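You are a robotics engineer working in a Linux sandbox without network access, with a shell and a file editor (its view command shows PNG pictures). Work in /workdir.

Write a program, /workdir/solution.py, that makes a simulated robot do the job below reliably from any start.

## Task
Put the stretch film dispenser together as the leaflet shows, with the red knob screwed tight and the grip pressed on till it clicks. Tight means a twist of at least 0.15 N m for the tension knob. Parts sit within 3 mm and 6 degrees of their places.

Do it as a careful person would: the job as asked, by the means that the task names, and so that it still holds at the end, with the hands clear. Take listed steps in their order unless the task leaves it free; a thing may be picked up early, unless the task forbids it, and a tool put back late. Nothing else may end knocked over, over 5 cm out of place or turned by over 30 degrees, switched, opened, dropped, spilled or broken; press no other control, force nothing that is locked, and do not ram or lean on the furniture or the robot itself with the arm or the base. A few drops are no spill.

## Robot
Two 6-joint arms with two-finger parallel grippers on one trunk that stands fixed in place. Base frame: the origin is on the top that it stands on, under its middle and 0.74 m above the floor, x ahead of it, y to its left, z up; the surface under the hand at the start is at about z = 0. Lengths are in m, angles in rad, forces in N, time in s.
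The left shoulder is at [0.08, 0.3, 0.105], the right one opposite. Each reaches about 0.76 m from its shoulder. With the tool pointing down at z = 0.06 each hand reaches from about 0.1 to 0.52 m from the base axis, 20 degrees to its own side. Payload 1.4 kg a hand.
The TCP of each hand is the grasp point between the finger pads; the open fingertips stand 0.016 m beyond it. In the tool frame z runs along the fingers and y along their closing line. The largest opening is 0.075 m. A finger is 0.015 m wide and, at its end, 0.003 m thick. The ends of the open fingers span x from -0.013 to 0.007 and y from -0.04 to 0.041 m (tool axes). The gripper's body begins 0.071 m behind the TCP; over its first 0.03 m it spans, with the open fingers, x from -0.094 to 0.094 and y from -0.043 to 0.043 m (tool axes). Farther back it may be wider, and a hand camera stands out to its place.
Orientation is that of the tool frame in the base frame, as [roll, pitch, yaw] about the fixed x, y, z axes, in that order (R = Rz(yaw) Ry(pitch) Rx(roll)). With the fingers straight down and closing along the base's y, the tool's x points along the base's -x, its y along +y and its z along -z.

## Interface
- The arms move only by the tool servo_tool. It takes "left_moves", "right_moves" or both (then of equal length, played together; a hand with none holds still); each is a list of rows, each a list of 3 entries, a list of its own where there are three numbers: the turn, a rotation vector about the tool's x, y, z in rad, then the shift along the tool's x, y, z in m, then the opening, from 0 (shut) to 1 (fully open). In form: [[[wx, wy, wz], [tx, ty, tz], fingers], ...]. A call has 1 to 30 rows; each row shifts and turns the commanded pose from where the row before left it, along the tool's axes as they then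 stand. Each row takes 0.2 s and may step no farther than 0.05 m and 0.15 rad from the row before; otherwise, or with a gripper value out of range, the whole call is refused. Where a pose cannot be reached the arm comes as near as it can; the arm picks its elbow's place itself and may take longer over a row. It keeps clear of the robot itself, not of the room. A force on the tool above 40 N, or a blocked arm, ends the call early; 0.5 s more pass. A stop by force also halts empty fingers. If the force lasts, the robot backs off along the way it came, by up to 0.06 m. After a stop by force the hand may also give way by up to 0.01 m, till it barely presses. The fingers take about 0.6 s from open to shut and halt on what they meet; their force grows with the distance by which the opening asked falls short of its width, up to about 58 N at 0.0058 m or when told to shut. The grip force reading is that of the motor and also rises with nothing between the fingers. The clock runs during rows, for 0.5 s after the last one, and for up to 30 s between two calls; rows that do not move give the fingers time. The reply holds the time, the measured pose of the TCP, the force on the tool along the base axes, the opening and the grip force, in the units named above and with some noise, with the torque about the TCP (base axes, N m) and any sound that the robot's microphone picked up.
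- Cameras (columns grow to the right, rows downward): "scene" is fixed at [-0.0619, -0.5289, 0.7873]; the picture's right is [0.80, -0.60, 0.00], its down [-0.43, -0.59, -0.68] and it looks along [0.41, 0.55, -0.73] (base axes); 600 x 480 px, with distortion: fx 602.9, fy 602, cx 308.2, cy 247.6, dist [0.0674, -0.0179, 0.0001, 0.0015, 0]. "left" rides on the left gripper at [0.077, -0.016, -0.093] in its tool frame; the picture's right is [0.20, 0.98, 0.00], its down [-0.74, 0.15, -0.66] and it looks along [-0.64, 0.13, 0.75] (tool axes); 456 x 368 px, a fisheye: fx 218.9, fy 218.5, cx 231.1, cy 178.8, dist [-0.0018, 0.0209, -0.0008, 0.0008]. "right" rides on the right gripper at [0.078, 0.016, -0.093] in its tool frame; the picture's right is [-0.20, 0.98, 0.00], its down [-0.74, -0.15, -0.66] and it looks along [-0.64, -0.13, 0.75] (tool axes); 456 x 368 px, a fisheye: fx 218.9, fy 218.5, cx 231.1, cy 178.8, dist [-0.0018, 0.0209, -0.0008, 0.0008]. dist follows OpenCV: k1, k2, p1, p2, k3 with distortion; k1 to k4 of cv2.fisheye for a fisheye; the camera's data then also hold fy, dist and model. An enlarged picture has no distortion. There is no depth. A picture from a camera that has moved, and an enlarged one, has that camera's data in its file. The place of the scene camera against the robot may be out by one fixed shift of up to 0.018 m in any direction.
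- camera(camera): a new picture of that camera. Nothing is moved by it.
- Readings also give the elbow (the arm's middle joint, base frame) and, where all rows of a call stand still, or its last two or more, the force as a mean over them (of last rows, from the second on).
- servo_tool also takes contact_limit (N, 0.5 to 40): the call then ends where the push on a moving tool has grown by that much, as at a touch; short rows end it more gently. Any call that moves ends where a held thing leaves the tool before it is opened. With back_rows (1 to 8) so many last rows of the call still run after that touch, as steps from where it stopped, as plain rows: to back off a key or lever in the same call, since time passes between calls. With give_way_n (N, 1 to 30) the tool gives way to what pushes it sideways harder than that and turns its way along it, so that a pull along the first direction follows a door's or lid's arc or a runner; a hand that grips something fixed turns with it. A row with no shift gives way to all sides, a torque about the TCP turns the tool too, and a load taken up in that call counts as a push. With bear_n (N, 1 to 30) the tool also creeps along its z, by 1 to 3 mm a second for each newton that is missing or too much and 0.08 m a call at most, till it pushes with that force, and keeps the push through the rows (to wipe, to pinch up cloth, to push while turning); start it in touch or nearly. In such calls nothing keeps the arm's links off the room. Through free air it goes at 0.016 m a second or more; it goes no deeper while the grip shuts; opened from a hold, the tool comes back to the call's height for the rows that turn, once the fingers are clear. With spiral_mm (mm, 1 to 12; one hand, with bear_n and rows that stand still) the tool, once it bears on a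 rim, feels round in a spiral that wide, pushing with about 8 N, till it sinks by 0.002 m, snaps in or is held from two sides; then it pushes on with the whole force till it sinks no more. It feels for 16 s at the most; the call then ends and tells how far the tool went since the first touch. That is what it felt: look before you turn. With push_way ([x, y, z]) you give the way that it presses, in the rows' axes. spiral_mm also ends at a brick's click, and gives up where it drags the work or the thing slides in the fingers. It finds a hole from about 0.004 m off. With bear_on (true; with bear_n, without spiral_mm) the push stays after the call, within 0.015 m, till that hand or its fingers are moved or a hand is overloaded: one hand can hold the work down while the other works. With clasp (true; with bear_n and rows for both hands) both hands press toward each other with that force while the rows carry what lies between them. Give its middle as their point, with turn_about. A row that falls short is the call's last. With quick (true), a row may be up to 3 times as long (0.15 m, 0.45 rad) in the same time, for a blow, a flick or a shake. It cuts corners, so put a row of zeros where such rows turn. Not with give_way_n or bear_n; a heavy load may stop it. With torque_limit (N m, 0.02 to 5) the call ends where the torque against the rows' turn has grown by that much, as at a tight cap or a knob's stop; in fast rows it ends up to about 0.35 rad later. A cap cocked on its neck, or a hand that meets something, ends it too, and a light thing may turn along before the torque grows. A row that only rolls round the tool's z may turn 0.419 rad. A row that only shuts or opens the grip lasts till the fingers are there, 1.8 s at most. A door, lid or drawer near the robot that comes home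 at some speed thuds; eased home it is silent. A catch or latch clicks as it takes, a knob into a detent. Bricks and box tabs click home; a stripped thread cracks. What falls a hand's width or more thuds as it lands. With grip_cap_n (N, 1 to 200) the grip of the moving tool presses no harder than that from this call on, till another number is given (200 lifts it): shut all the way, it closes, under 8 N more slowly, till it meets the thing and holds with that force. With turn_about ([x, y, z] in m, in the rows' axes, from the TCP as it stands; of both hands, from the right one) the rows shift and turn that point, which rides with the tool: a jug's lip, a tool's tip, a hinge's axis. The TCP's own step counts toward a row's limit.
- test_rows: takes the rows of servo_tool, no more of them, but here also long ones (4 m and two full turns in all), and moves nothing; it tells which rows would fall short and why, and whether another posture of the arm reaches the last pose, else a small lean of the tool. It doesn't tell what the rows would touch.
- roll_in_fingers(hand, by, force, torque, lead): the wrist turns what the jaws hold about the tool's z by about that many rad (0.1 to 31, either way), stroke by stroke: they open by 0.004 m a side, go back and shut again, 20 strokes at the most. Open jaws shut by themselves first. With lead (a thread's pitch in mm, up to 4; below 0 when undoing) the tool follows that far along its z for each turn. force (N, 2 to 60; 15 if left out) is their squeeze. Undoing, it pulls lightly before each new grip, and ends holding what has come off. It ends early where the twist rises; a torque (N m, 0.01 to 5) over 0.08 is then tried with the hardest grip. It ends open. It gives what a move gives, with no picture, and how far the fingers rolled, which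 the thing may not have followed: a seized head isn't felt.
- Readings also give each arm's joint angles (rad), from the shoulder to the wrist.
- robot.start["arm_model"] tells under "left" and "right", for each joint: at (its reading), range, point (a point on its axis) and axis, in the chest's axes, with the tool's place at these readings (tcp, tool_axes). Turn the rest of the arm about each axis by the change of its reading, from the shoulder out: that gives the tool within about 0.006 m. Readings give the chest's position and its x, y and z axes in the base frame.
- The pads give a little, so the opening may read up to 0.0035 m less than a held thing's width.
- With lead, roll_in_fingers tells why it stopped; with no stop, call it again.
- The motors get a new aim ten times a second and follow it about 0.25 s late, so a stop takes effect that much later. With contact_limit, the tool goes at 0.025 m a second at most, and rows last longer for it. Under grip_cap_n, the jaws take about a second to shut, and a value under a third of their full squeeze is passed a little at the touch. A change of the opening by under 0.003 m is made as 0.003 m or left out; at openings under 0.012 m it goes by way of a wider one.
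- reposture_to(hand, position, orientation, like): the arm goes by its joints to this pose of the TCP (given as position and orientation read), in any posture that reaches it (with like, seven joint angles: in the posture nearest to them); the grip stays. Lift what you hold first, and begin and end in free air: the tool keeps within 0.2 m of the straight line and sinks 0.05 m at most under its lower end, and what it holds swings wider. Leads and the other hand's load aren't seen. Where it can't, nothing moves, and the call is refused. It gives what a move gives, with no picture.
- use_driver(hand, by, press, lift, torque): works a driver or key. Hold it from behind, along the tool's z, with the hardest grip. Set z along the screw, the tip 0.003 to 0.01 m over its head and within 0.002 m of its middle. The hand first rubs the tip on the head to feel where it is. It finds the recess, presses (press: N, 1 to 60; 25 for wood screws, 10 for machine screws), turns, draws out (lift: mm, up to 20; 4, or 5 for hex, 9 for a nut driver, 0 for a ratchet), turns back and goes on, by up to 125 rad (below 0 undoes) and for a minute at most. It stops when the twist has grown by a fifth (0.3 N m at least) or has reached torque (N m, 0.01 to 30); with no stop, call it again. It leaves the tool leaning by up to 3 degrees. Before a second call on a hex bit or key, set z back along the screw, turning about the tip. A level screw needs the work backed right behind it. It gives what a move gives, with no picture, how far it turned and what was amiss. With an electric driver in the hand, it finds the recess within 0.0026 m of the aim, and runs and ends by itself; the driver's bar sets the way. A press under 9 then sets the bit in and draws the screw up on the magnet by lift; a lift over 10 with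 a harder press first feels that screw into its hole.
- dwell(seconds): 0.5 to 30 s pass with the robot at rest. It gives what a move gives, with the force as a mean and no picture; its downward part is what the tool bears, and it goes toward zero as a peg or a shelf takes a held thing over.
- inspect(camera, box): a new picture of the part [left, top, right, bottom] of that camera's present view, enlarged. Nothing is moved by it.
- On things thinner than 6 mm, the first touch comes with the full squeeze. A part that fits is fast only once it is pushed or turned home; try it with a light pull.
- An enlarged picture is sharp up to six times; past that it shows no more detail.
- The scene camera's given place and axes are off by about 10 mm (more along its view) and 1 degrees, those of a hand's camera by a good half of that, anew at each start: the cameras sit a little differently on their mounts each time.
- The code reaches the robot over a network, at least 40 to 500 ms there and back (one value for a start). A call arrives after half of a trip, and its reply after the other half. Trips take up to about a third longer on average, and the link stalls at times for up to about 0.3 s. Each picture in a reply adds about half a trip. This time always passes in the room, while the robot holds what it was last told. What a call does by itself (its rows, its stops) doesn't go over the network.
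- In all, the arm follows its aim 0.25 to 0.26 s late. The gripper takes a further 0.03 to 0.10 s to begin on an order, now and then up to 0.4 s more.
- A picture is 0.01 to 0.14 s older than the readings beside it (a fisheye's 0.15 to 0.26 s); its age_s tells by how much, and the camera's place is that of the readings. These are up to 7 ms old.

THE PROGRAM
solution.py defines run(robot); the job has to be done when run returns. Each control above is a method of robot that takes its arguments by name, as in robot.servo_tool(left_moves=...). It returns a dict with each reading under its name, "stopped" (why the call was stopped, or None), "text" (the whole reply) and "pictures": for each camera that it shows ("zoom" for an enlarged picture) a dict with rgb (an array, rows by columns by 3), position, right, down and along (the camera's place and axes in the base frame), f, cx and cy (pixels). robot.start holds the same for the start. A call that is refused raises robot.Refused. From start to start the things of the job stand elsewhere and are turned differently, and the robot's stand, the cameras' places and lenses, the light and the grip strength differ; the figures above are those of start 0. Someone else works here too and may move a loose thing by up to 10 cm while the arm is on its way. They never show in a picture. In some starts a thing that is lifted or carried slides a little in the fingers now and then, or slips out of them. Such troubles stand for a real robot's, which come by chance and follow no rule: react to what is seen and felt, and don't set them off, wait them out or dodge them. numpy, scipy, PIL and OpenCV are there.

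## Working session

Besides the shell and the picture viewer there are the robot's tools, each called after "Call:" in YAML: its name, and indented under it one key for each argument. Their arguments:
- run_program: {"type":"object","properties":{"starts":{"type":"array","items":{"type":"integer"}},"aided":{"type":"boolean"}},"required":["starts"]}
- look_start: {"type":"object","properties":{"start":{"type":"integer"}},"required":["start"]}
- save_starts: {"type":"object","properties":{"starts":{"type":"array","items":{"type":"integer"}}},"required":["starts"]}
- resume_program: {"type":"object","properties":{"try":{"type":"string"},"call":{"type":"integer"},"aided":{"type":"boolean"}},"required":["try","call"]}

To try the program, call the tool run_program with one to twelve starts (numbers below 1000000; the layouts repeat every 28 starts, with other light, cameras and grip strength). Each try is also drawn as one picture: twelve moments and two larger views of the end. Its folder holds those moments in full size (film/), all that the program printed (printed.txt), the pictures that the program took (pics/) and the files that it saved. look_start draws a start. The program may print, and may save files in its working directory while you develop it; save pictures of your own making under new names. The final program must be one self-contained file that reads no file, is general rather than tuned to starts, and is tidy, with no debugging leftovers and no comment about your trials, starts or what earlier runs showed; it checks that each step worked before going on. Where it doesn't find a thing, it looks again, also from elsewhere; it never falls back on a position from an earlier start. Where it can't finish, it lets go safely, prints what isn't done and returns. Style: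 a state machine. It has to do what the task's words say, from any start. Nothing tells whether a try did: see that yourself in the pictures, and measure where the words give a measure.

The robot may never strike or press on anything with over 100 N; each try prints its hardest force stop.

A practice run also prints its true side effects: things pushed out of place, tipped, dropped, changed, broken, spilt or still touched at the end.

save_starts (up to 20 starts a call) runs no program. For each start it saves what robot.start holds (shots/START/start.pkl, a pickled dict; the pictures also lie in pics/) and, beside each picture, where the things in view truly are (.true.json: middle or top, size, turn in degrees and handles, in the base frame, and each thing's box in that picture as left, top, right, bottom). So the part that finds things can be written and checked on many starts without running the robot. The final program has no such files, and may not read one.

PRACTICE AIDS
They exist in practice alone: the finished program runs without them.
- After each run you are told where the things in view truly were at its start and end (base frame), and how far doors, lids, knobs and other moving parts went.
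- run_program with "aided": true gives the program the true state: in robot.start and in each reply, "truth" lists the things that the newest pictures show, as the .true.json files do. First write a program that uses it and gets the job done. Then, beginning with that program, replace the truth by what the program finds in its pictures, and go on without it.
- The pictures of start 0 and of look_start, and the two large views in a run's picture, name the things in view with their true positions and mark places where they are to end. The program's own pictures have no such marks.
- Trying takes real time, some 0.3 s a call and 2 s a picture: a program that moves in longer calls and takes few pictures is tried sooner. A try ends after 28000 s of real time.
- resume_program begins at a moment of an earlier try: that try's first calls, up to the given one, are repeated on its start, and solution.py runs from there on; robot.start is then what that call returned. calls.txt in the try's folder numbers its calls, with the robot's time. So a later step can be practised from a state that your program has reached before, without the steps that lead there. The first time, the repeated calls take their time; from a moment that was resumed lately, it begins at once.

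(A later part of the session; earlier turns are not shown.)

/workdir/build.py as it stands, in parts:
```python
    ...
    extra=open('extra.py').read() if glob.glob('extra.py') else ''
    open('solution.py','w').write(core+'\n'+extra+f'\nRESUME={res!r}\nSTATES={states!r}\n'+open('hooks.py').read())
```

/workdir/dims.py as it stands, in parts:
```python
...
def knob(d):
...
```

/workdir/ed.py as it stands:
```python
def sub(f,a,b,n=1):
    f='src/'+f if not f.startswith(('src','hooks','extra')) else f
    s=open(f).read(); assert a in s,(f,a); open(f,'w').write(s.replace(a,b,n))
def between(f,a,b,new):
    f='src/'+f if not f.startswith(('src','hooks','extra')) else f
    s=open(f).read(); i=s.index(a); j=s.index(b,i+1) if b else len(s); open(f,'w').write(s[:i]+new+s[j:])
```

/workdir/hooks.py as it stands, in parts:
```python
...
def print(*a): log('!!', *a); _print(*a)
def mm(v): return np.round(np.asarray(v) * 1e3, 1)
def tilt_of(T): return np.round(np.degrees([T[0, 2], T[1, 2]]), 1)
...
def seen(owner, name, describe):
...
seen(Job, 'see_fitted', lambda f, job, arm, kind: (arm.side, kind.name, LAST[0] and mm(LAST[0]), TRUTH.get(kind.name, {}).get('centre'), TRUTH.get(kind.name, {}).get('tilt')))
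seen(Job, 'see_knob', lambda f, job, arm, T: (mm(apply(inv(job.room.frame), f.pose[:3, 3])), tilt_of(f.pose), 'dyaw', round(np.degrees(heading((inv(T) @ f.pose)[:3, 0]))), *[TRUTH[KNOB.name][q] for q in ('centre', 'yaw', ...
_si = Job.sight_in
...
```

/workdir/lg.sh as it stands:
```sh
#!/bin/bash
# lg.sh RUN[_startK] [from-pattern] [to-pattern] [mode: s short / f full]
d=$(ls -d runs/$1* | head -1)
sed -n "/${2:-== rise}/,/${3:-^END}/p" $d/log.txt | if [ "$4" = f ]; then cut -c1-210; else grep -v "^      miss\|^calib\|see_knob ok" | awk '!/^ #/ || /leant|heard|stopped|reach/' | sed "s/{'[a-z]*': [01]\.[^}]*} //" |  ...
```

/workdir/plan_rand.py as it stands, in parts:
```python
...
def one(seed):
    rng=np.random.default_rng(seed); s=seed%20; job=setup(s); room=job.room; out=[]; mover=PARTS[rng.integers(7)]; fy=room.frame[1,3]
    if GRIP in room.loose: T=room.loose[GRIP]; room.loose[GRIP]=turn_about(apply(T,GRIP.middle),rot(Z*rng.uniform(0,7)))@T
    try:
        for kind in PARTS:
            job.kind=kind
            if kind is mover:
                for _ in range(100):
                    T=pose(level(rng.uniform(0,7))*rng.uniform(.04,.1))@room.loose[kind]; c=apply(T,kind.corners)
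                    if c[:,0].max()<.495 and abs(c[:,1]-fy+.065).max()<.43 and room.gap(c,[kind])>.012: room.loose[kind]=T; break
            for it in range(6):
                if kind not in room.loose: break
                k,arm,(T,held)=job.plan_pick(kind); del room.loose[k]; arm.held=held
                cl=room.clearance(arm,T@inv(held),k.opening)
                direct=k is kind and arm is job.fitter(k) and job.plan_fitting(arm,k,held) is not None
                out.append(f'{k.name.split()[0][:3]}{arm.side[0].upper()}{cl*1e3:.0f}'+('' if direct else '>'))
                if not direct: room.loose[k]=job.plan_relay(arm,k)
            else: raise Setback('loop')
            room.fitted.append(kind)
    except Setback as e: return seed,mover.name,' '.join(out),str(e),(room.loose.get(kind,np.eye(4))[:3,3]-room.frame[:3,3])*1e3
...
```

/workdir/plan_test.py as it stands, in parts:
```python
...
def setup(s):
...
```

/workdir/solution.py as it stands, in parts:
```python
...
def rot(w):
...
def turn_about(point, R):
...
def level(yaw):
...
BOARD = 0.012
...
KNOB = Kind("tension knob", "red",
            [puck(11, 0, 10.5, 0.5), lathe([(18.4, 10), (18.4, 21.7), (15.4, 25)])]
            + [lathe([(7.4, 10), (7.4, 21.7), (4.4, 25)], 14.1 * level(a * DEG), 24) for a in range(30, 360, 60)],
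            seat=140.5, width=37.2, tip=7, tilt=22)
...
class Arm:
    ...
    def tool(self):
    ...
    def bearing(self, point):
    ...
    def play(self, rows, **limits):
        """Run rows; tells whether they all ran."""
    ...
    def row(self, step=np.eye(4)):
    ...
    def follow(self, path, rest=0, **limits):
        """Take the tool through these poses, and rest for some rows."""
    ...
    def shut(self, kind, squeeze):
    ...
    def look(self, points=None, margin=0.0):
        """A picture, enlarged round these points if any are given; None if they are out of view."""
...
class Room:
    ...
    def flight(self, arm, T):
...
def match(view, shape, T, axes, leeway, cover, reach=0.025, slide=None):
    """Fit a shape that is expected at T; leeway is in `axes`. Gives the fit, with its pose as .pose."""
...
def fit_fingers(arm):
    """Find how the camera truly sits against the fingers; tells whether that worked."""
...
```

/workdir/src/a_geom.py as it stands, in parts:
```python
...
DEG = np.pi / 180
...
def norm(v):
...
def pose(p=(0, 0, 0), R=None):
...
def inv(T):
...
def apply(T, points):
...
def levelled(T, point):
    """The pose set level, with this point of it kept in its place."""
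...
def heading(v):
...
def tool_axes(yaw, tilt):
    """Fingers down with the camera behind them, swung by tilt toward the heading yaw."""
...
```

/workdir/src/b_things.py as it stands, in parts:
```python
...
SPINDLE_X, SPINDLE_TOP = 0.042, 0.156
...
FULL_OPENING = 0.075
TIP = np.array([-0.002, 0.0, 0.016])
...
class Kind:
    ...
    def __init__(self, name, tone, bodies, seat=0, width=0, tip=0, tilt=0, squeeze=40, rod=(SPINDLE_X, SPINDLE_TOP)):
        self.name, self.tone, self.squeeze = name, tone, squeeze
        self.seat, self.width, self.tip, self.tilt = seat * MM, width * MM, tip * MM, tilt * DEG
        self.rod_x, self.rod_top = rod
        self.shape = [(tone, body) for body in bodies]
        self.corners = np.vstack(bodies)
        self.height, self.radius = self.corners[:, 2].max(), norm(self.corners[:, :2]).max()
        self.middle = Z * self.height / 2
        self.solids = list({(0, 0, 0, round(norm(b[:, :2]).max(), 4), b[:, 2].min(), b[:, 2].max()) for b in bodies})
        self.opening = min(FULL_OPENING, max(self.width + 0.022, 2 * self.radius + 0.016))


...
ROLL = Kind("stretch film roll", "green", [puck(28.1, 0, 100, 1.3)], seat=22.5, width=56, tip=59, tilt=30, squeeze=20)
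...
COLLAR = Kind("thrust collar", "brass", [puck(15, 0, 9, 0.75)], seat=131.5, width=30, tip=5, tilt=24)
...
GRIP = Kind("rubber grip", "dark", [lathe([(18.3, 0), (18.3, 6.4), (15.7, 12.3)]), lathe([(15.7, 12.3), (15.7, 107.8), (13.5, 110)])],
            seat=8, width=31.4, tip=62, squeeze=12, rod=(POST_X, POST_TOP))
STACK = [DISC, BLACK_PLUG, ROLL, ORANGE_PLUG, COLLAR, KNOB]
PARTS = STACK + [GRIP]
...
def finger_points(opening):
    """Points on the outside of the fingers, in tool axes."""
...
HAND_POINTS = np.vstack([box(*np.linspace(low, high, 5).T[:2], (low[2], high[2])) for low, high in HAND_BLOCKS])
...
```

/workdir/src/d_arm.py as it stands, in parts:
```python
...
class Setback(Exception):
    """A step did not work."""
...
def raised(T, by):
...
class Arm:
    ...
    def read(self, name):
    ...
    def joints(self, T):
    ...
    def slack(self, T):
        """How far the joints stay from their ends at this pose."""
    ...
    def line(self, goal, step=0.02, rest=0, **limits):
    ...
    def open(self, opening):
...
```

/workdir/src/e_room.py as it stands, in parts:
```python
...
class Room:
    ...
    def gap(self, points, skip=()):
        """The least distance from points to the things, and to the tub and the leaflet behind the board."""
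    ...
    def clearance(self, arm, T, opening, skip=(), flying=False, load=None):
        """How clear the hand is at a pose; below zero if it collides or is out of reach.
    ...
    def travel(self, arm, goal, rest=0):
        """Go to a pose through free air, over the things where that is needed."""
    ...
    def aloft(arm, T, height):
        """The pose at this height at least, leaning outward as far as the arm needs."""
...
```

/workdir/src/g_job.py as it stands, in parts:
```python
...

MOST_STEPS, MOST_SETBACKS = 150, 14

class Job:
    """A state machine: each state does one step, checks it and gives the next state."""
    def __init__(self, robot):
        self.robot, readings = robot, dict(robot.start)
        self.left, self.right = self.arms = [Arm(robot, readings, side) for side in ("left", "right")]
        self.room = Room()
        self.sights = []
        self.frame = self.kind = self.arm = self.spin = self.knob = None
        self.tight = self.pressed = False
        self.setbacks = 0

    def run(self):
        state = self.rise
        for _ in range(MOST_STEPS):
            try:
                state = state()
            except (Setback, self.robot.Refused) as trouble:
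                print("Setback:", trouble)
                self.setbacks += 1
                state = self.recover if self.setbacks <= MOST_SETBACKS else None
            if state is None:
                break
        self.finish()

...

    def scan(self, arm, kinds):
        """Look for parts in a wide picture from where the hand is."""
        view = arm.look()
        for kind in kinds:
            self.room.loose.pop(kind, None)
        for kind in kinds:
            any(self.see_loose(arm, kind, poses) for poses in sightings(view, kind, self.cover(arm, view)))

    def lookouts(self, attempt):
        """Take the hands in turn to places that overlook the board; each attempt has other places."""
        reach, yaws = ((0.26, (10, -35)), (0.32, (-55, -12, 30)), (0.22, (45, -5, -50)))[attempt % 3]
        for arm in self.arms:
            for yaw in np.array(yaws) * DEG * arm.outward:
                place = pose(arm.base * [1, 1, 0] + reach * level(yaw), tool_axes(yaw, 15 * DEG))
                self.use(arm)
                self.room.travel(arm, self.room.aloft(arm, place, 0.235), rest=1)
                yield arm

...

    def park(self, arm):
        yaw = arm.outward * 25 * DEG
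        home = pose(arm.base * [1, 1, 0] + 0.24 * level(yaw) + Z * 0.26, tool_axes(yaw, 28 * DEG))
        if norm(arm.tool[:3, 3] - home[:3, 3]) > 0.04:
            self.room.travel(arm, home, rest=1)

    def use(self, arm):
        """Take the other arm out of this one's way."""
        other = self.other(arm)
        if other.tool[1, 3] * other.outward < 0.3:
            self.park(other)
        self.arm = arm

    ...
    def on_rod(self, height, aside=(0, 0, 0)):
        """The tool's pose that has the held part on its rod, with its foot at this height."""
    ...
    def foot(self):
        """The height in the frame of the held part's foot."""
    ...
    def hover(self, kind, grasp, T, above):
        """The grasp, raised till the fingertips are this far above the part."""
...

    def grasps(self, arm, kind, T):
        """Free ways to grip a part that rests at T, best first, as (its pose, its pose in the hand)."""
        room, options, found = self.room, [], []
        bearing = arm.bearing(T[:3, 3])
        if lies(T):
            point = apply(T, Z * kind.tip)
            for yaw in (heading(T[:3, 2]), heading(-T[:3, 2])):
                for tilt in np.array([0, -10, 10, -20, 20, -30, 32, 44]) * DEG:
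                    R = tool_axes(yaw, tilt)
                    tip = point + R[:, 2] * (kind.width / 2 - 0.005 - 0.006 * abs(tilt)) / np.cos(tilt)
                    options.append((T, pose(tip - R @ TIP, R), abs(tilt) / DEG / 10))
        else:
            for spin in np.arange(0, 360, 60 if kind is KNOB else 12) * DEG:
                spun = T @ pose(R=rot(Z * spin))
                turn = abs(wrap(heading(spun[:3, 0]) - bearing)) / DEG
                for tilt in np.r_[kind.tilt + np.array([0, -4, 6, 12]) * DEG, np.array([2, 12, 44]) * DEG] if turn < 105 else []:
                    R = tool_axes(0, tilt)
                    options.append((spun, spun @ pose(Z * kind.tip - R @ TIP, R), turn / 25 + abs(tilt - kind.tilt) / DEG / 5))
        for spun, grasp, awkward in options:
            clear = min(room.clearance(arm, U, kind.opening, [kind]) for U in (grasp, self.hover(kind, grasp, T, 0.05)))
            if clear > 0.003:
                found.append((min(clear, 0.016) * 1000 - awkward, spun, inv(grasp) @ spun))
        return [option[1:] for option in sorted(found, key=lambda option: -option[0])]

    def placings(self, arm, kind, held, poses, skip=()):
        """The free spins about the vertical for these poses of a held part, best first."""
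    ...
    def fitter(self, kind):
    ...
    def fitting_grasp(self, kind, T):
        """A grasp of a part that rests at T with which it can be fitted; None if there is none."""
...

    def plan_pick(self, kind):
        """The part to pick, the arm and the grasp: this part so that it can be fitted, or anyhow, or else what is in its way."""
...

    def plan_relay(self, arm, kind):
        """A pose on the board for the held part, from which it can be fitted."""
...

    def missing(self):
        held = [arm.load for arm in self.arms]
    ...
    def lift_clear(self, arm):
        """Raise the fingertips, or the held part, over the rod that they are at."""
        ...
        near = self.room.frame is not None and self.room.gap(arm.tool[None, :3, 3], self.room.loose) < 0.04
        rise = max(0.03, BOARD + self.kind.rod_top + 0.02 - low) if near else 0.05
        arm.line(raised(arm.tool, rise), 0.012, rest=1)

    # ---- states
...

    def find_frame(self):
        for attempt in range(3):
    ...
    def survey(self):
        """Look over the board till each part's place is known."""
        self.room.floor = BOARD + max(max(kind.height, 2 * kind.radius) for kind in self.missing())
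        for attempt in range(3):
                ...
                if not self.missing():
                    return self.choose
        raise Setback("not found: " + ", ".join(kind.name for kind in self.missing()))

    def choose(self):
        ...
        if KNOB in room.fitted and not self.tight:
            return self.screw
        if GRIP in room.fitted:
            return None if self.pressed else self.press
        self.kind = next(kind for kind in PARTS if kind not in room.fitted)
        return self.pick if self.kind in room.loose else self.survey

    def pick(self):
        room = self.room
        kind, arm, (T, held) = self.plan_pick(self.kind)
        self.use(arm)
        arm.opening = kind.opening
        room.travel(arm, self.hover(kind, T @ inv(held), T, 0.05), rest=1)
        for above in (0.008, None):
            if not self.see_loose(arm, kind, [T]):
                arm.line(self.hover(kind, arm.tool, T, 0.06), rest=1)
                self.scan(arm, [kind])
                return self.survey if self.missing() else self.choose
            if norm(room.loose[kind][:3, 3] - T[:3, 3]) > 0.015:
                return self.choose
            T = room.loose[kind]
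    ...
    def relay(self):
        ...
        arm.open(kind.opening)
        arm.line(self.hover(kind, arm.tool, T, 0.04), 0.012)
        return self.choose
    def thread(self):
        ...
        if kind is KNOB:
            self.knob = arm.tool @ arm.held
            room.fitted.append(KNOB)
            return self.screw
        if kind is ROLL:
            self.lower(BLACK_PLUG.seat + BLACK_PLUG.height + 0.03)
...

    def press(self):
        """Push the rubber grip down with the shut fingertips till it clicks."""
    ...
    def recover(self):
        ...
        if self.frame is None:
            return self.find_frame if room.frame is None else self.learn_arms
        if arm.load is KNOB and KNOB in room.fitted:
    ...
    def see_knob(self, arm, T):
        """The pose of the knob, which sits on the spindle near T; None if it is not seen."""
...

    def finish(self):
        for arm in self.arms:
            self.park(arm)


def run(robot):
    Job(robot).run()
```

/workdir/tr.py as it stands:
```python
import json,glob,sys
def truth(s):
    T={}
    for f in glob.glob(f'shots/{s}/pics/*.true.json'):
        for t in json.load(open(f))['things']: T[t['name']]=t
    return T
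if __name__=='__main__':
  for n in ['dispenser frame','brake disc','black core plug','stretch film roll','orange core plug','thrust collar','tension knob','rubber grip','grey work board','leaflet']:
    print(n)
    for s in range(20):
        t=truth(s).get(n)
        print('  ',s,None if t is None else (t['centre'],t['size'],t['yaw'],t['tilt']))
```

```bash
cd /workdir && cat > t1.py <<'E'
from plan_test import *
job=setup(1); room=job.room; T=room.loose[GRIP]; room.loose={GRIP:T}; arm=job.right
print(T[:3,3],apply(T,GRIP.middle),room.gap(apply(T,GRIP.corners),[GRIP]))
def why(arm,U,op,skip):
    P=apply(U,np.vstack([HAND_POINTS,finger_points(round(op,3))]))
    return f'slack {arm.slack(U):.2f} gap {room.gap(P,skip)*1e3:.0f} cl {room.clearance(arm,U,op,skip)*1e3:.0f}'
point=apply(T,Z*GRIP.tip)
for yaw in (heading(T[:3,2]),heading(-T[:3,2])):
    for tilt in np.array([0,-20,20,44])*DEG:
        R=tool_axes(yaw,tilt); tip=point+R[:,2]*.01; U=pose(tip-R@TIP,R); print(round(yaw/DEG),round(tilt/DEG),why(arm,U,GRIP.opening,[GRIP]),np.degrees(arm.joints(U)) if arm.joints(U) is not None else None)
print(np.degrees(arm.chain.range).T)
job=setup(11); room=job.room; T=room.loose[COLLAR]; room.loose={COLLAR:T}; room.fitted=STACK[:4]; arm=job.left
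for yaw in (-120,-108,-96,-84,-72,-60):
    for tilt in (12,24,36):
        R=tool_axes(yaw*DEG,tilt*DEG); U=pose(T[:3,3]+Z*.005-R@TIP,R); print(yaw,tilt,why(arm,U,COLLAR.opening,[COLLAR]),'|',why(arm,U,.04,[COLLAR]),'|',why(arm,raised(U,.054),.04,[COLLAR]))
E
python3 t1.py
```

```text
[ 0.4 -0.5  0. ] [ 0.4 -0.5  0. ] 0.024073448959261664
63 0 slack 0.35 gap -11 cl -11 [-20.1  38.5  73.7  67.8  90.  -83.2]
63 -20 slack 0.30 gap -32 cl -32 [-12.9  43.7  70.5  70.8 109.4 -75. ]
63 20 slack 0.34 gap 3 cl 3 [-28.3  37.7  74.   68.7  70.  -91.4]
63 44 slack 0.20 gap 14 cl 14 [ -37.5   43.6   69.7   76.7   46.9 -104.4]
-117 0 slack 0.36 gap 9 cl 9 [-31.3  37.9  74.5  67.5  90.   85.7]
-117 -20 slack 0.33 gap 18 cl 18 [-38.6  42.3  72.9  68.9  70.4  77.6]
-117 20 slack 0.31 gap 2 cl 2 [-23.1  38.2  73.2  70.  110.   94.1]
-117 44 slack 0.14 gap -33 cl -33 [-14.   45.4  66.7  80.1 132.6 107.8]
[[-148.  -88.    2.  -88.    2. -118.]
 [ 173.  118.  175.   88.  178.  118.]]
-120 12 slack 0.30 gap -16 cl -16 | slack 0.30 gap -10 cl -10 | slack 0.08 gap -2 cl -2
-120 24 slack 0.26 gap -14 cl -14 | slack 0.26 gap -14 cl -14 | slack 0.04 gap 2 cl -1000
-120 36 slack 0.18 gap -28 cl -28 | slack 0.18 gap -28 cl -28 | slack -0.03 gap -10 cl -1000
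-108 12 slack 0.35 gap -7 cl -7 | slack 0.35 gap -1 cl -1 | slack 0.13 gap 4 cl 4
-108 24 slack 0.40 gap -7 cl -7 | slack 0.40 gap -1 cl -1 | slack 0.19 gap 8 cl 8
-108 36 slack 0.42 gap -5 cl -5 | slack 0.42 gap -5 cl -5 | slack 0.22 gap 12 cl 12
-96 12 slack 0.40 gap -2 cl -2 | slack 0.40 gap 2 cl 2 | slack 0.19 gap 8 cl 8
-96 24 slack 0.53 gap -2 cl -2 | slack 0.53 gap 2 cl 2 | slack 0.33 gap 10 cl 10
-96 36 slack 0.64 gap -2 cl -2 | slack 0.64 gap 3 cl 3 | slack 0.45 gap 15 cl 15
-84 12 slack 0.45 gap -3 cl -3 | slack 0.45 gap 2 cl 2 | slack 0.23 gap 8 cl 8
-84 24 slack 0.65 gap -3 cl -3 | slack 0.65 gap 1 cl 1 | slack 0.45 gap 10 cl 10
-84 36 slack 0.84 gap -2 cl -2 | slack 0.84 gap 1 cl 1 | slack 0.65 gap 12 cl 12
-72 12 slack 0.48 gap -3 cl -3 | slack 0.48 gap 2 cl 2 | slack 0.27 gap 6 cl 6
-72 24 slack 0.75 gap -3 cl -3 | slack 0.75 gap 0 cl 0 | slack 0.55 gap 6 cl 6
-72 36 slack 1.01 gap -2 cl -2 | slack 1.01 gap 0 cl 0 | slack 0.81 gap 8 cl 8
-60 12 slack 0.51 gap -5 cl -5 | slack 0.51 gap 1 cl 1 | slack 0.30 gap 1 cl 1
-60 24 slack 0.83 gap -6 cl -6 | slack 0.83 gap 0 cl 0 | slack 0.63 gap 0 cl 0
-60 36 slack 1.14 gap -6 cl -6 | slack 1.14 gap 0 cl 0 | slack 0.94 gap 0 cl 0
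```

```bash
cd /workdir && python3 - <<'E'
from ed import *
sub('b_things.py','self.opening = min(FULL_OPENING, max(self.width + 0.022, 2 * self.radius + 0.016))','self.opening = min(FULL_OPENING, 2 * self.radius + 0.017)')
between('g_job.py','        for spun, grasp, awkward in options:','        return [option[1:]','''        for spun, grasp, awkward in options:
            poses = [grasp, raised(grasp, 0.035), self.hover(kind, grasp, T, 0.008)]
            clear = min(room.clearance(arm, U, kind.opening, [kind]) for U in poses)
            over = self.overlook(arm, kind, grasp, T) if clear > 0.003 else None
            if over is not None and room.clearance(arm, over, kind.opening, [kind]) > 0.008:
                found.append((min(clear, 0.016) * 1000 - awkward, spun, inv(grasp) @ spun))
''')
sub('g_job.py','    def grasps(self','''    def overlook(self, arm, kind, grasp, T):
        """The pose over a grasp from which the part is looked at first."""
        return self.room.aloft(arm, grasp, self.hover(kind, grasp, T, 0.05)[2, 3])

    def grasps(self''')
between('g_job.py','    def plan_pick','    def plan_relay','''    def any_grasp(self, kind):
        """An arm and a grasp for a loose part; None if there is none."""
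        return next(((arm, grasp) for arm in (self.right, self.left) for grasp in self.grasps(arm, kind, self.room.loose[kind])), None)

    def plan_pick(self):
        """The part to pick, the arm and the grasp. Parts that are in the way, or that the roll would box in, are moved first."""
        kind, loose = self.kind, self.room.loose
        spindle = apply(self.room.frame, X * SPINDLE_X)
        for other in PARTS[PARTS.index(ROLL) + 1:] if kind is ROLL else []:
            choice = norm((apply(loose[other], other.middle) - spindle)[:2]) < 0.1 and self.any_grasp(other)
            if choice:
                return other, *choice
        grasp = self.fitting_grasp(kind, loose[kind])
        choice = (self.fitter(kind), grasp) if grasp else self.any_grasp(kind)
        if choice:
            return kind, *choice
        for other in sorted(set(loose) - {kind}, key=lambda other: norm(loose[other][:3, 3] - loose[kind][:3, 3])):
            choice = norm(loose[other][:3, 3] - loose[kind][:3, 3]) < 0.17 and self.any_grasp(other)
            if choice:
                return other, *choice
        raise Setback(f"the {kind.name} cannot be gripped where it is")

''')
sub('g_job.py','self.plan_pick(self.kind)','self.plan_pick()')
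sub('g_job.py','room.travel(arm, self.hover(kind, T @ inv(held), T, 0.05), rest=1)','room.travel(arm, self.overlook(arm, kind, T @ inv(held), T), rest=1)')
sub('g_job.py','arm.line(self.hover(kind, arm.tool, T, 0.06), rest=1)','arm.line(self.overlook(arm, kind, T @ inv(held), T), rest=1)')
sub('g_job.py','arm.line(self.hover(kind, arm.tool, T, 0.04), 0.012)','arm.line(self.hover(kind, arm.tool, T, 0.015), 0.012)')
sub('g_job.py',"        return self.pick if self.kind in room.loose else self.survey","        return self.survey if self.missing() else self.pick")
sub('g_job.py',"                return self.survey if self.missing() else self.choose\n            if norm","                return self.choose\n            if norm")
sub('g_job.py',"        return self.survey if self.missing() else self.choose\n\n    def see_knob","        return self.choose\n\n    def see_knob")
sub('g_job.py',"max(max(kind.height, 2 * kind.radius) for kind in self.missing())","(ROLL.height if ROLL in self.missing() else 0.05)")
for f in ('plan_test.py','plan_rand.py'):
    s=open(f).read().replace('plan_pick(kind)','plan_pick()').replace('Pool(8)','Pool(2)'); open(f,'w').write(s)
E
export OMP_NUM_THREADS=1; python3 plan_test.py; python3 plan_rand.py 120; python3 build.py
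```

```text
0 0.115 braL16 blaL16 strL84 oraR16> oraL68 thrL7 tenL35 rubR47 4s
1 0.115 braL20 blaL26 strL78 oraR20> oraL49 thrL19 tenL14 rubR6 4s
2 0.115 braL21 blaL26 strL98 oraR33> oraL49 thrL17 tenR68> tenL25 rubR82 4s
3 0.115 braL7 blaL20 thrR18> strL99 oraL8 thrL49 tenL33 rubR44 4s
4 0.115 braL6 blaL40 strL65 oraL21 thrL18 tenR28> tenL25 rubR82 2s
5 0.115 braL21 blaL32 thrR19> strL69 oraR26> oraL26 thrL49 tenL14 rubR82 5s
6 0.165 braL11 blaL21 strL60 oraR25> oraL49 thrL23 rubR19> tenL8 rubR81 4s
7 0.065 braL16 blaL16 strL97 oraR17> oraL33 thrL12 tenL7 rubR44 4s
8 0.215 braL31 blaL15> blaL47 strL101 oraL18 thrL17 tenR22> tenL42 rubR80 5s
9 0.115 braL18 blaL17 thrR20> strL82 oraR31> oraL26 thrL49 tenR25> tenL25 rubR52 6s
10 0.115 braL14 blaL21 strL85 oraL52 thrL36 tenR37> tenL25 rubR13 2s
11 0.065 braL35 blaL16 thrL6> strL88 oraR16> oraL24 thrL25 tenL14 rubR23> rubR75 7s
12 0.115 braL27 blaL34 strL67 oraL67 thrL20 tenR44> tenL25 rubR17> rubR82 3s
13 0.215 braL16 blaL23 strL58 oraL16 thrL60 tenR12> tenL42 rubR56 3s
14 0.115 braL21 blaL16 strL96 oraR25> oraL68 thrL5 tenR24> tenL25 rubR75 5s
15 0.115 braL8> braL38 blaL53 strL84 oraL32 thrL28 tenR29> tenL25 rubR12 5s
16 0.065 braL17 blaL19 strL98 oraR28> oraL33 thrL13 tenL14 rubR82 4s
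17 0.115 braL9 blaL26 strL72 oraR18> oraL49 thrL17 tenL54 rubR40 4s
18 0.115 braL5 blaL19 thrR18> strL84 oraL16 thrL49 tenL54 rubR21 3s
19 0.115 braL21 blaL21 strL84 oraL28 thrL28 tenL54 rubR25 2s
0 of 120
```

```bash
cd /workdir && python3 - <<'E'
from ed import *
s=open('src/g_job.py').read()
i=s.index('    def see_knob'); s=s[:i]+'''    def finish(self):
        """Set down what is still held, take the hands away and tell what is not done."""
        for arm in self.arms:
            try:
                if arm.load and arm.load not in self.room.fitted:
                    self.lift_clear(arm)
                    self.relay()
            except self.troubles:
                arm.play([arm.row(pose(arm.tool[2, :3] * -0.01))] * 25, contact_limit=6)
            try:
                arm.open(arm.opening)
                if self.room.flight(arm, arm.tool) < 0.015:
                    self.lift_clear(arm)
                self.park(arm)
            except self.troubles as trouble:
                print("Setback:", trouble)
        undone = [f"the {kind.name} is not fitted" for kind in PARTS if kind not in self.room.fitted]
        undone += ["the knob is not tight"] * (not self.tight) + ["the grip has not clicked"] * (not self.pressed)
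        print("Not done: " + "; ".join(undone) if undone else "The dispenser is put together.")


def run(robot):
    Job(robot).run()
'''
open('src/g_job.py','w').write(s)
sub('g_job.py','    def scan(self','''    def see_knob(self, arm):
        """Measure where the knob is on the spindle and how its lobes stand; tells whether it was seen."""
        view = arm.look(apply(self.knob, KNOB.corners), 0.008)
        shape = [("steel", body) for _, body in KNOB.shape]
        guesses = [self.knob @ pose(R=rot(Z * turn * DEG)) for turn in (0, -20, 20)]
        fit = view and max((match(view, shape, T, T, [0.002, 0.002, 0.003, 0.015, 0.015, 0.15], view.fingers, reach)
                            for T in guesses for reach in (0.015, 0.035)), key=lambda fit: fit.support)
        if fit and fit.support > 0.55:
            self.knob = levelled(fit.pose, KNOB.middle)
        return bool(fit and fit.support > 0.55)

    def scan(self''')
sub('g_job.py','    def missing(self):','''    def at_knob(self, yaw):
        R = tool_axes(yaw, KNOB.tilt)
        return pose(self.knob[:3, 3] + Z * KNOB.tip - R @ TIP, R)

    def knob_yaws(self):
        """The headings with which the left hand can stand at the knob."""
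        yaws = self.left.bearing(self.knob[:3, 3]) + np.arange(-70, 71) * DEG
        return yaws[[self.left.slack(self.at_knob(yaw)) > 0.07 for yaw in yaws]]

    def swing_round(self, goal):
        """Swing the open hand round the knob to this heading."""
        start = heading(np.cross(self.left.tool[:3, 1], Z))
        self.left.follow([self.at_knob(yaw) for yaw in np.linspace(start, goal, int(abs(goal - start) / 0.13) + 2)[1:]], rest=1)

    def twist_knob(self, sink):
        """Turn the held knob clockwise as far as the arm can, or till it is tight; tells whether it is tight."""
        arm, start = self.left, self.knob @ inv(self.left.held)
        idle = arm.read("ft_torque")[2]

        def turned(angle):
            return raised(turn_about(self.knob[:3, 3], rot(-Z * angle)) @ start, -sink * min(1, 4 * angle))

        def angle_now():
            return -heading((arm.tool @ inv(start))[:3, 0])

        most = 0
        while most < 120 * DEG and arm.slack(turned(most + DEG)) > 0.075:
            most += DEG
        free = arm.follow([turned(a) for a in np.linspace(0, most, int(most / 0.13) + 2)[1:]], rest=2, torque_limit=0.3)
        load = arm.read("ft_torque")[2] - idle
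        for step in range(16 if load > 0.2 or not free else 0):
            if load > TIGHT or angle_now() > most + DEG or (step > 4 and load < 0.15):
                break
            arm.line(turned(angle_now() + 3 * DEG), rest=2)
            load = arm.read("ft_torque")[2] - idle
        self.knob = pose(self.knob[:3, 3], rot(-Z * angle_now()) @ self.knob[:3, :3])
        return load > TIGHT

    def missing(self):''')
sub('g_job.py','MOST_STEPS, MOST_SETBACKS = 150, 14','MOST_STEPS, MOST_SETBACKS = 260, 14\nTIGHT = 0.48')
sub('g_job.py','''            self.knob = arm.tool @ arm.held
            room.fitted.append(KNOB)
            return self.screw
''','''            return self.start_knob
''')
sub('g_job.py','            return self.screw\n','            return self.reach_knob\n')
sub('g_job.py','    def press(self):','''    def start_knob(self):
        """Give the knob its first turn, so that the thread takes it."""
        arm = self.left
        self.knob = self.on_rod(self.foot()) @ arm.held
        self.room.fitted.append(KNOB)
        self.twist_knob(0.003)
        arm.open(KNOB.opening)
        self.lift_clear(arm)
        return self.reach_knob

    def reach_knob(self):
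        arm, room = self.left, self.room
        self.use(arm)
        arm.opening = KNOB.opening
        for turn in (0, 0.5, -0.5):
            yaw = arm.bearing(self.knob[:3, 3]) + turn
            room.travel(arm, room.aloft(arm, self.at_knob(yaw), self.at_knob(yaw)[2, 3] + 0.035), rest=1)
            if self.see_knob(arm):
                arm.line(self.at_knob(yaw), 0.008)
                return self.grip_knob
        room.fitted.remove(KNOB)
        raise Setback("the knob is not on the spindle")

    def grip_knob(self):
        """Go back round the knob and take it by two flats."""
        arm, first = self.left, self.knob_yaws().max()
        self.swing_round(first)
        self.see_knob(arm)
        yaw = first - (first - heading(self.knob[:3, 0]) + 4 * DEG) % (60 * DEG) + 4 * DEG
        self.swing_round(min(yaw, first))
        arm.held = inv(self.at_knob(min(yaw, first))) @ self.knob
        arm.shut(KNOB, KNOB.squeeze)
        return self.turn_knob

    def turn_knob(self):
        arm = self.left
        tight = self.twist_knob(0.0005)
        arm.open(KNOB.opening)
        if not tight:
            return self.grip_knob
        self.see_knob(arm)
        self.lift_clear(arm)
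        if (inv(self.room.frame) @ self.knob)[2, 3] > KNOB.seat + 0.004:
            raise Setback("the knob sticks before it is down")
        self.tight = True
        return self.choose

    def press(self):''')
between('g_job.py','''        for arm in self.arms:
            self.park(arm)
            if not fit_fingers''','    def find_frame','''        return self.learn_fingers

    def learn_fingers(self):
        """See where the fingertips truly are in each hand's picture, against another background if need be."""
        for arm in self.arms:
            for yaw, reach, lean in ((25, 0.24, 28), (0, 0.27, 35), (45, 0.24, 45), (-20, 0.22, 25), (10, 0.3, 55)):
                self.park(arm, yaw, reach, lean)
                if fit_fingers(arm):
                    break
            else:
                raise Setback(f"the {arm.side} fingers were not made out")
        return self.find_frame

''')
between('g_job.py','    def park(self','    def use(self','''    def park(self, arm, yaw=25, reach=0.24, lean=28):
        yaw = arm.outward * yaw * DEG
        home = pose(arm.base * [1, 1, 0] + reach * level(yaw) + Z * 0.26, tool_axes(yaw, lean * DEG))
        if norm(arm.tool[:3, 3] - home[:3, 3]) > 0.03:
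            self.room.travel(arm, home, rest=1)

''')
sub('g_job.py','except (Setback, self.robot.Refused) as trouble:','except self.troubles as trouble:')
sub('g_job.py','        self.setbacks = 0\n','        self.troubles, self.setbacks = (Setback, robot.Refused), 0\n')
sub('g_job.py','return self.find_frame if room.frame is None else self.learn_arms','return self.learn_fingers if room.frame is None else self.learn_arms')
sub('g_job.py','''        arm.line(raised(arm.tool, rise), 0.012, rest=1)
''','''        goal = self.room.aloft(arm, arm.tool, arm.tool[2, 3] + rise)
        arm.line(raised(arm.tool, rise) if goal is None or arm.load else goal, 0.012, rest=1)
''')
sub('g_job.py','rise = max(0.03, BOARD + self.kind.rod_top + 0.02 - low) if near else 0.05','rise = max(0.035, BOARD + self.kind.rod_top + 0.02 - low) if near else 0.05')
s=open('hooks.py').read()
s=s.replace("lambda f, job, arm, T: (mm(apply(inv(job.room.frame), f.pose[:3, 3])), tilt_of(f.pose), 'dyaw', round(np.degrees(heading((inv(T) @ f.pose)[:3, 0])))","lambda f, job, arm: (mm(apply(inv(job.room.frame), f.pose[:3, 3])), tilt_of(f.pose)")
open('hooks.py','w').write(s)
s=open('lg.sh').read().replace('see_knob ok','see_knob ok\\|^== grip_knob\\|^== turn_knob\\|^== choose\\|^== carry'); open('lg.sh','w').write(s)
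E
python3 build.py && python3 -c "import ast;ast.parse(open('solution.py').read())"; python3 -m pyflakes solution.py 2>/dev/null | head
```

```text
(no output)
```

Call:
run_program:
  starts: [4,0,8,11]
  aided: true

```text
start 4: the program ran to its end; ended at 917 s after 520 calls; force stops 0; side effects: none; picture: runs/014_start4/film.png
truly, at the start (base frame, m): brake disc middle [0.405, 0.035, 0.017], turned -71.0 degrees; black core plug middle [0.325, 0.35, 0.026], turned -90.0 degrees; stretch film roll middle [0.443, 0.316, 0.062], turned 26.0 degrees; orange core plug middle [0.449, -0.182, 0.027], turned -132.0 degrees; thrust collar middle [0.339, 0.014, 0.017], turned -127.0 degrees; tension knob middle [0.42, -0.331, 0.025], turned -180.0 degrees; rubber grip middle [0.312, -0.291, 0.029], turned 15.0 degrees; dispenser frame middle [0.325, 0.115, 0.09], turned -180.0 degrees; orange t-shirt middle [0.597, -0.347, 0.04], its own corners (two of the hem, then the upper outer ends) [[0.553, -0.354, 0.006], [0.598, -0.355, 0.005], [0.652, -0.425, 0.005], [0.584, -0.237, 0.005]], the middle of its top edge [0.644, -0.332, 0.006], 19% lying open; white clothes tub middle [0.599, -0.34, 0.038], turned -90.0 degrees; grey work board middle [0.325, 0.05, 0.009], turned -90.0 degrees; leaflet middle [0.599, 0.08, 0.133], turned -90.0 degrees; bundle of card pads middle [0.606, 0.57, 0.014], turned -87.0 degrees
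truly, at the end (base frame, m): black core plug middle [0.368, 0.114, 0.042], turned -145.0 degrees; stretch film roll middle [0.368, 0.115, 0.085], turned -8.0 degrees; orange core plug middle [0.368, 0.114, 0.129], turned -123.0 degrees; tension knob middle [0.367, 0.114, 0.165], turned 158.0 degrees; rubber grip middle [0.269, 0.115, 0.075], turned -163.0 degrees; dispenser frame middle [0.325, 0.115, 0.09], turned 179.0 degrees; orange t-shirt middle [0.597, -0.347, 0.04], its own corners (two of the hem, then the upper outer ends) [[0.553, -0.354, 0.006], [0.598, -0.355, 0.005], [0.652, -0.425, 0.005], [0.584, -0.237, 0.005]], the middle of its top edge [0.644, -0.332, 0.006], 19% lying open; white clothes tub middle [0.599, -0.34, 0.038], turned -90.0 degrees; grey work board middle [0.325, 0.05, 0.009], turned -90.0 degrees; bundle of card pads middle [0.606, 0.57, 0.014], turned -87.0 degrees
Setback: the rubber grip sticks on its rod
The dispenser is put together.

start 0: the program ran to its end; ended at 1474 s after 927 calls; force stops 0; side effects: none; picture: runs/014_start0/film.png
truly, at the start (base frame, m): brake disc middle [0.428, 0.012, 0.017], turned 66.0 degrees; black core plug middle [0.325, 0.35, 0.026], turned -90.0 degrees; stretch film roll middle [0.42, 0.303, 0.062], turned 77.0 degrees; orange core plug middle [0.46, -0.35, 0.027], turned -67.0 degrees; thrust collar middle [0.298, 0.036, 0.017], turned -39.0 degrees; tension knob middle [0.411, -0.182, 0.025], turned -159.0 degrees; rubber grip middle [0.361, -0.325, 0.029], turned -114.0 degrees; dispenser frame middle [0.325, 0.115, 0.09], turned -180.0 degrees; orange t-shirt middle [0.597, -0.347, 0.04], its own corners (two of the hem, then the upper outer ends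) [[0.553, -0.354, 0.006], [0.598, -0.355, 0.005], [0.652, -0.425, 0.005], [0.584, -0.237, 0.005]], the middle of its top edge [0.644, -0.332, 0.006], 19% lying open; white clothes tub middle [0.599, -0.34, 0.038], turned -90.0 degrees; grey work board middle [0.325, 0.05, 0.009], turned -90.0 degrees; leaflet middle [0.599, 0.08, 0.133], turned -90.0 degrees; bundle of card pads middle [0.606, 0.57, 0.014], turned -87.0 degrees
truly, at the end (base frame, m): black core plug middle [0.368, 0.115, 0.042], turned -127.0 degrees; stretch film roll middle [0.368, 0.114, 0.085], turned 47.0 degrees; orange core plug middle [0.368, 0.114, 0.129], turned -2.0 degrees; thrust collar middle [0.368, 0.114, 0.148], turned -126.0 degrees; tension knob middle [0.367, 0.115, 0.165], turned 160.0 degrees; rubber grip middle [0.263, -0.101, 0.028], turned -41.0 degrees; dispenser frame middle [0.325, 0.115, 0.09], turned 179.0 degrees; orange t-shirt middle [0.597, -0.347, 0.04], its own corners (two of the hem, then the upper outer ends) [[0.553, -0.354, 0.006], [0.598, -0.355, 0.005], [0.652, -0.425, 0.005], [0.584, -0.237, 0.005]], the middle of its top edge [0.644, -0.332, 0.006], 19% lying open; white clothes tub middle [0.599, -0.34, 0.038], turned -90.0 degrees; grey work board middle [0.325, 0.05, 0.009], turned -90.0 degrees; bundle of card pads middle [0.606, 0.57, 0.014], turned -87.0 degrees
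Setback: the rubber grip sticks on its rod
Setback: the rubber grip does not go onto its rod
Setback: the rubber grip does not go onto its rod
Setback: the rubber grip sticks on its rod
Setback: the rubber grip sticks on its rod
Setback: the rubber grip sticks on its rod
Setback: the rubber grip sticks on its rod
Setback: the rubber grip sticks on its rod
Setback: the rubber grip sticks on its rod
Setback: the rubber grip sticks on its rod
Setback: the rubber grip sticks on its rod
Setback: the rubber grip sticks on its rod
Setback: the rubber grip sticks on its rod
Setback: the rubber grip sticks on its rod
Setback: the rubber grip sticks on its rod
Not done: the rubber grip is not fitted; the grip has not clicked

start 8: the program ran to its end; ended at 170 s after 96 calls; force stops 0; side effects: none; picture: runs/014_start8/film.png
truly, at the start (base frame, m): brake disc middle [0.413, 0.074, 0.017], turned 141.0 degrees; black core plug middle [0.388, 0.493, 0.026], turned -75.0 degrees; stretch film roll middle [0.369, 0.415, 0.062], turned 180.0 degrees; orange core plug middle [0.446, -0.097, 0.027], turned -105.0 degrees; thrust collar middle [0.45, -0.022, 0.017], turned 115.0 degrees; tension knob middle [0.393, -0.265, 0.025], turned 89.0 degrees; rubber grip middle [0.303, -0.253, 0.029], turned -1.0 degrees; orange t-shirt middle [0.597, -0.247, 0.04], its own corners (two of the hem, then the upper outer ends) [[0.553, -0.254, 0.006], [0.598, -0.255, 0.005], [0.652, -0.325, 0.005], [0.584, -0.137, 0.005]], the middle of its top edge [0.644, -0.232, 0.006], 19% lying open; white clothes tub middle [0.599, -0.24, 0.038], turned -90.0 degrees; dispenser frame middle [0.325, 0.215, 0.09], turned -180.0 degrees; grey work board middle [0.325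, 0.15, 0.009], turned -90.0 degrees; bundle of card pads middle [0.606, 0.67, 0.014], turned -87.0 degrees
truly, at the end (base frame, m): brake disc middle [0.367, 0.215, 0.025], turned 165.0 degrees; black core plug middle [0.388, 0.493, 0.026], turned -75.0 degrees; stretch film roll middle [0.369, 0.415, 0.062], turned 180.0 degrees; orange core plug middle [0.446, -0.097, 0.027], turned -105.0 degrees; thrust collar middle [0.45, -0.022, 0.017], turned 115.0 degrees; tension knob middle [0.393, -0.265, 0.025], turned 89.0 degrees; rubber grip middle [0.304, -0.242, 0.029], turned 86.0 degrees; dispenser frame middle [0.325, 0.215, 0.09], turned 180.0 degrees; grey work board middle [0.325, 0.15, 0.009], turned -90.0 degrees; leaflet middle [0.599, 0.18, 0.133], turned -90.0 degrees; orange t-shirt middle [0.597, -0.247, 0.04], its own corners (two of the hem, then the upper outer ends) [[0.553, -0.254, 0.006], [0.598, -0.255, 0.005], [0.652, -0.325, 0.005], [0.584, -0.137, 0.005]], the middle of its top edge [0.644, -0.232, 0.006], 19% lying open; white clothes tub middle [0.599, -0.24, 0.038], turned -90.0 degrees
Setback: there is no free way for the left arm
Setback: there is no free way for the left arm
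Setback: there is no free way for the left arm
Setback: there is no free way for the left arm
Setback: there is no free way for the left arm
Setback: there is no free way for the left arm
Setback: there is no free way for the left arm
Setback: there is no free way for the left arm
Setback: there is no free way for the left arm
Setback: there is no free way for the left arm
Setback: there is no free way for the left arm
Setback: there is no free way for the left arm
Setback: there is no free way for the left arm
Setback: there is no free way for the left arm
Setback: there is no free way for the left arm
Not done: the black core plug is not fitted; the stretch film roll is not fitted; the orange core plug is not fitted; the thrust collar is not fitted; the tension knob is not fitted; the rubber grip is not fitted; the knob is not tight; the grip has not clicked

start 11: the program ran to its end; ended at 375 s after 223 calls; force stops 0; side effects: none; picture: runs/014_start11/film.png
truly, at the start (base frame, m): brake disc middle [0.305, 0.2, 0.017], turned -90.0 degrees; black core plug middle [0.397, 0.371, 0.026], turned 155.0 degrees; stretch film roll middle [0.415, 0.268, 0.062], turned -90.0 degrees; orange core plug middle [0.453, -0.273, 0.027], turned -23.0 degrees; thrust collar middle [0.448, 0.075, 0.017], turned 33.0 degrees; tension knob middle [0.363, -0.245, 0.025], turned 177.0 degrees; rubber grip middle [0.403, -0.367, 0.029], turned -133.0 degrees; orange t-shirt middle [0.604, -0.391, 0.04], its own corners (two of the hem, then the upper outer ends) [[0.56, -0.397, 0.006], [0.605, -0.399, 0.005], [0.658, -0.469, 0.005], [0.591, -0.281, 0.005]], the middle of its top edge [0.65, -0.376, 0.006], 19% lying open; white clothes tub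 middle [0.606, -0.384, 0.038], turned -90.0 degrees; dispenser frame middle [0.325, 0.065, 0.09], turned -180.0 degrees; grey work board middle [0.325, 0.0, 0.009], turned -90.0 degrees; bundle of card pads middle [0.606, 0.52, 0.014], turned -87.0 degrees; leaflet middle [0.599, 0.03, 0.133], turned -90.0 degrees
truly, at the end (base frame, m): black core plug middle [0.367, 0.065, 0.042], turned 131.0 degrees; stretch film roll middle [0.368, 0.066, 0.085], turned -140.0 degrees; orange core plug middle [0.367, 0.065, 0.129], turned 33.0 degrees; thrust collar middle [0.448, 0.075, 0.017], turned 33.0 degrees; tension knob middle [0.363, -0.245, 0.025], turned 176.0 degrees; rubber grip middle [0.395, -0.359, 0.029], turned 140.0 degrees; orange t-shirt middle [0.604, -0.391, 0.04], its own corners (two of the hem, then the upper outer ends) [[0.56, -0.397, 0.006], [0.605, -0.399, 0.005], [0.658, -0.469, 0.005], [0.591, -0.281, 0.005]], the middle of its top edge [0.65, -0.376, 0.006], 19% lying open; dispenser frame middle [0.325, 0.065, 0.09], turned -180.0 degrees; white clothes tub middle [0.606, -0.384, 0.038], turned -90.0 degrees; bundle of card pads middle [0.606, 0.52, 0.014], turned -87.0 degrees
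Setback: the thrust collar cannot be gripped where it is
Setback: the thrust collar cannot be gripped where it is
Setback: the thrust collar cannot be gripped where it is
Setback: the thrust collar cannot be gripped where it is
Setback: the thrust collar cannot be gripped where it is
Setback: the thrust collar cannot be gripped where it is
Setback: the thrust collar cannot be gripped where it is
Setback: the thrust collar cannot be gripped where it is
Setback: the thrust collar cannot be gripped where it is
Setback: the thrust collar cannot be gripped where it is
Setback: the thrust collar cannot be gripped where it is
Setback: the thrust collar cannot be gripped where it is
Setback: the thrust collar cannot be gripped where it is
Setback: the thrust collar cannot be gripped where it is
Setback: the thrust collar cannot be gripped where it is
Not done: the thrust collar is not fitted; the tension knob is not fitted; the rubber grip is not fitted; the knob is not tight; the grip has not clicked
```

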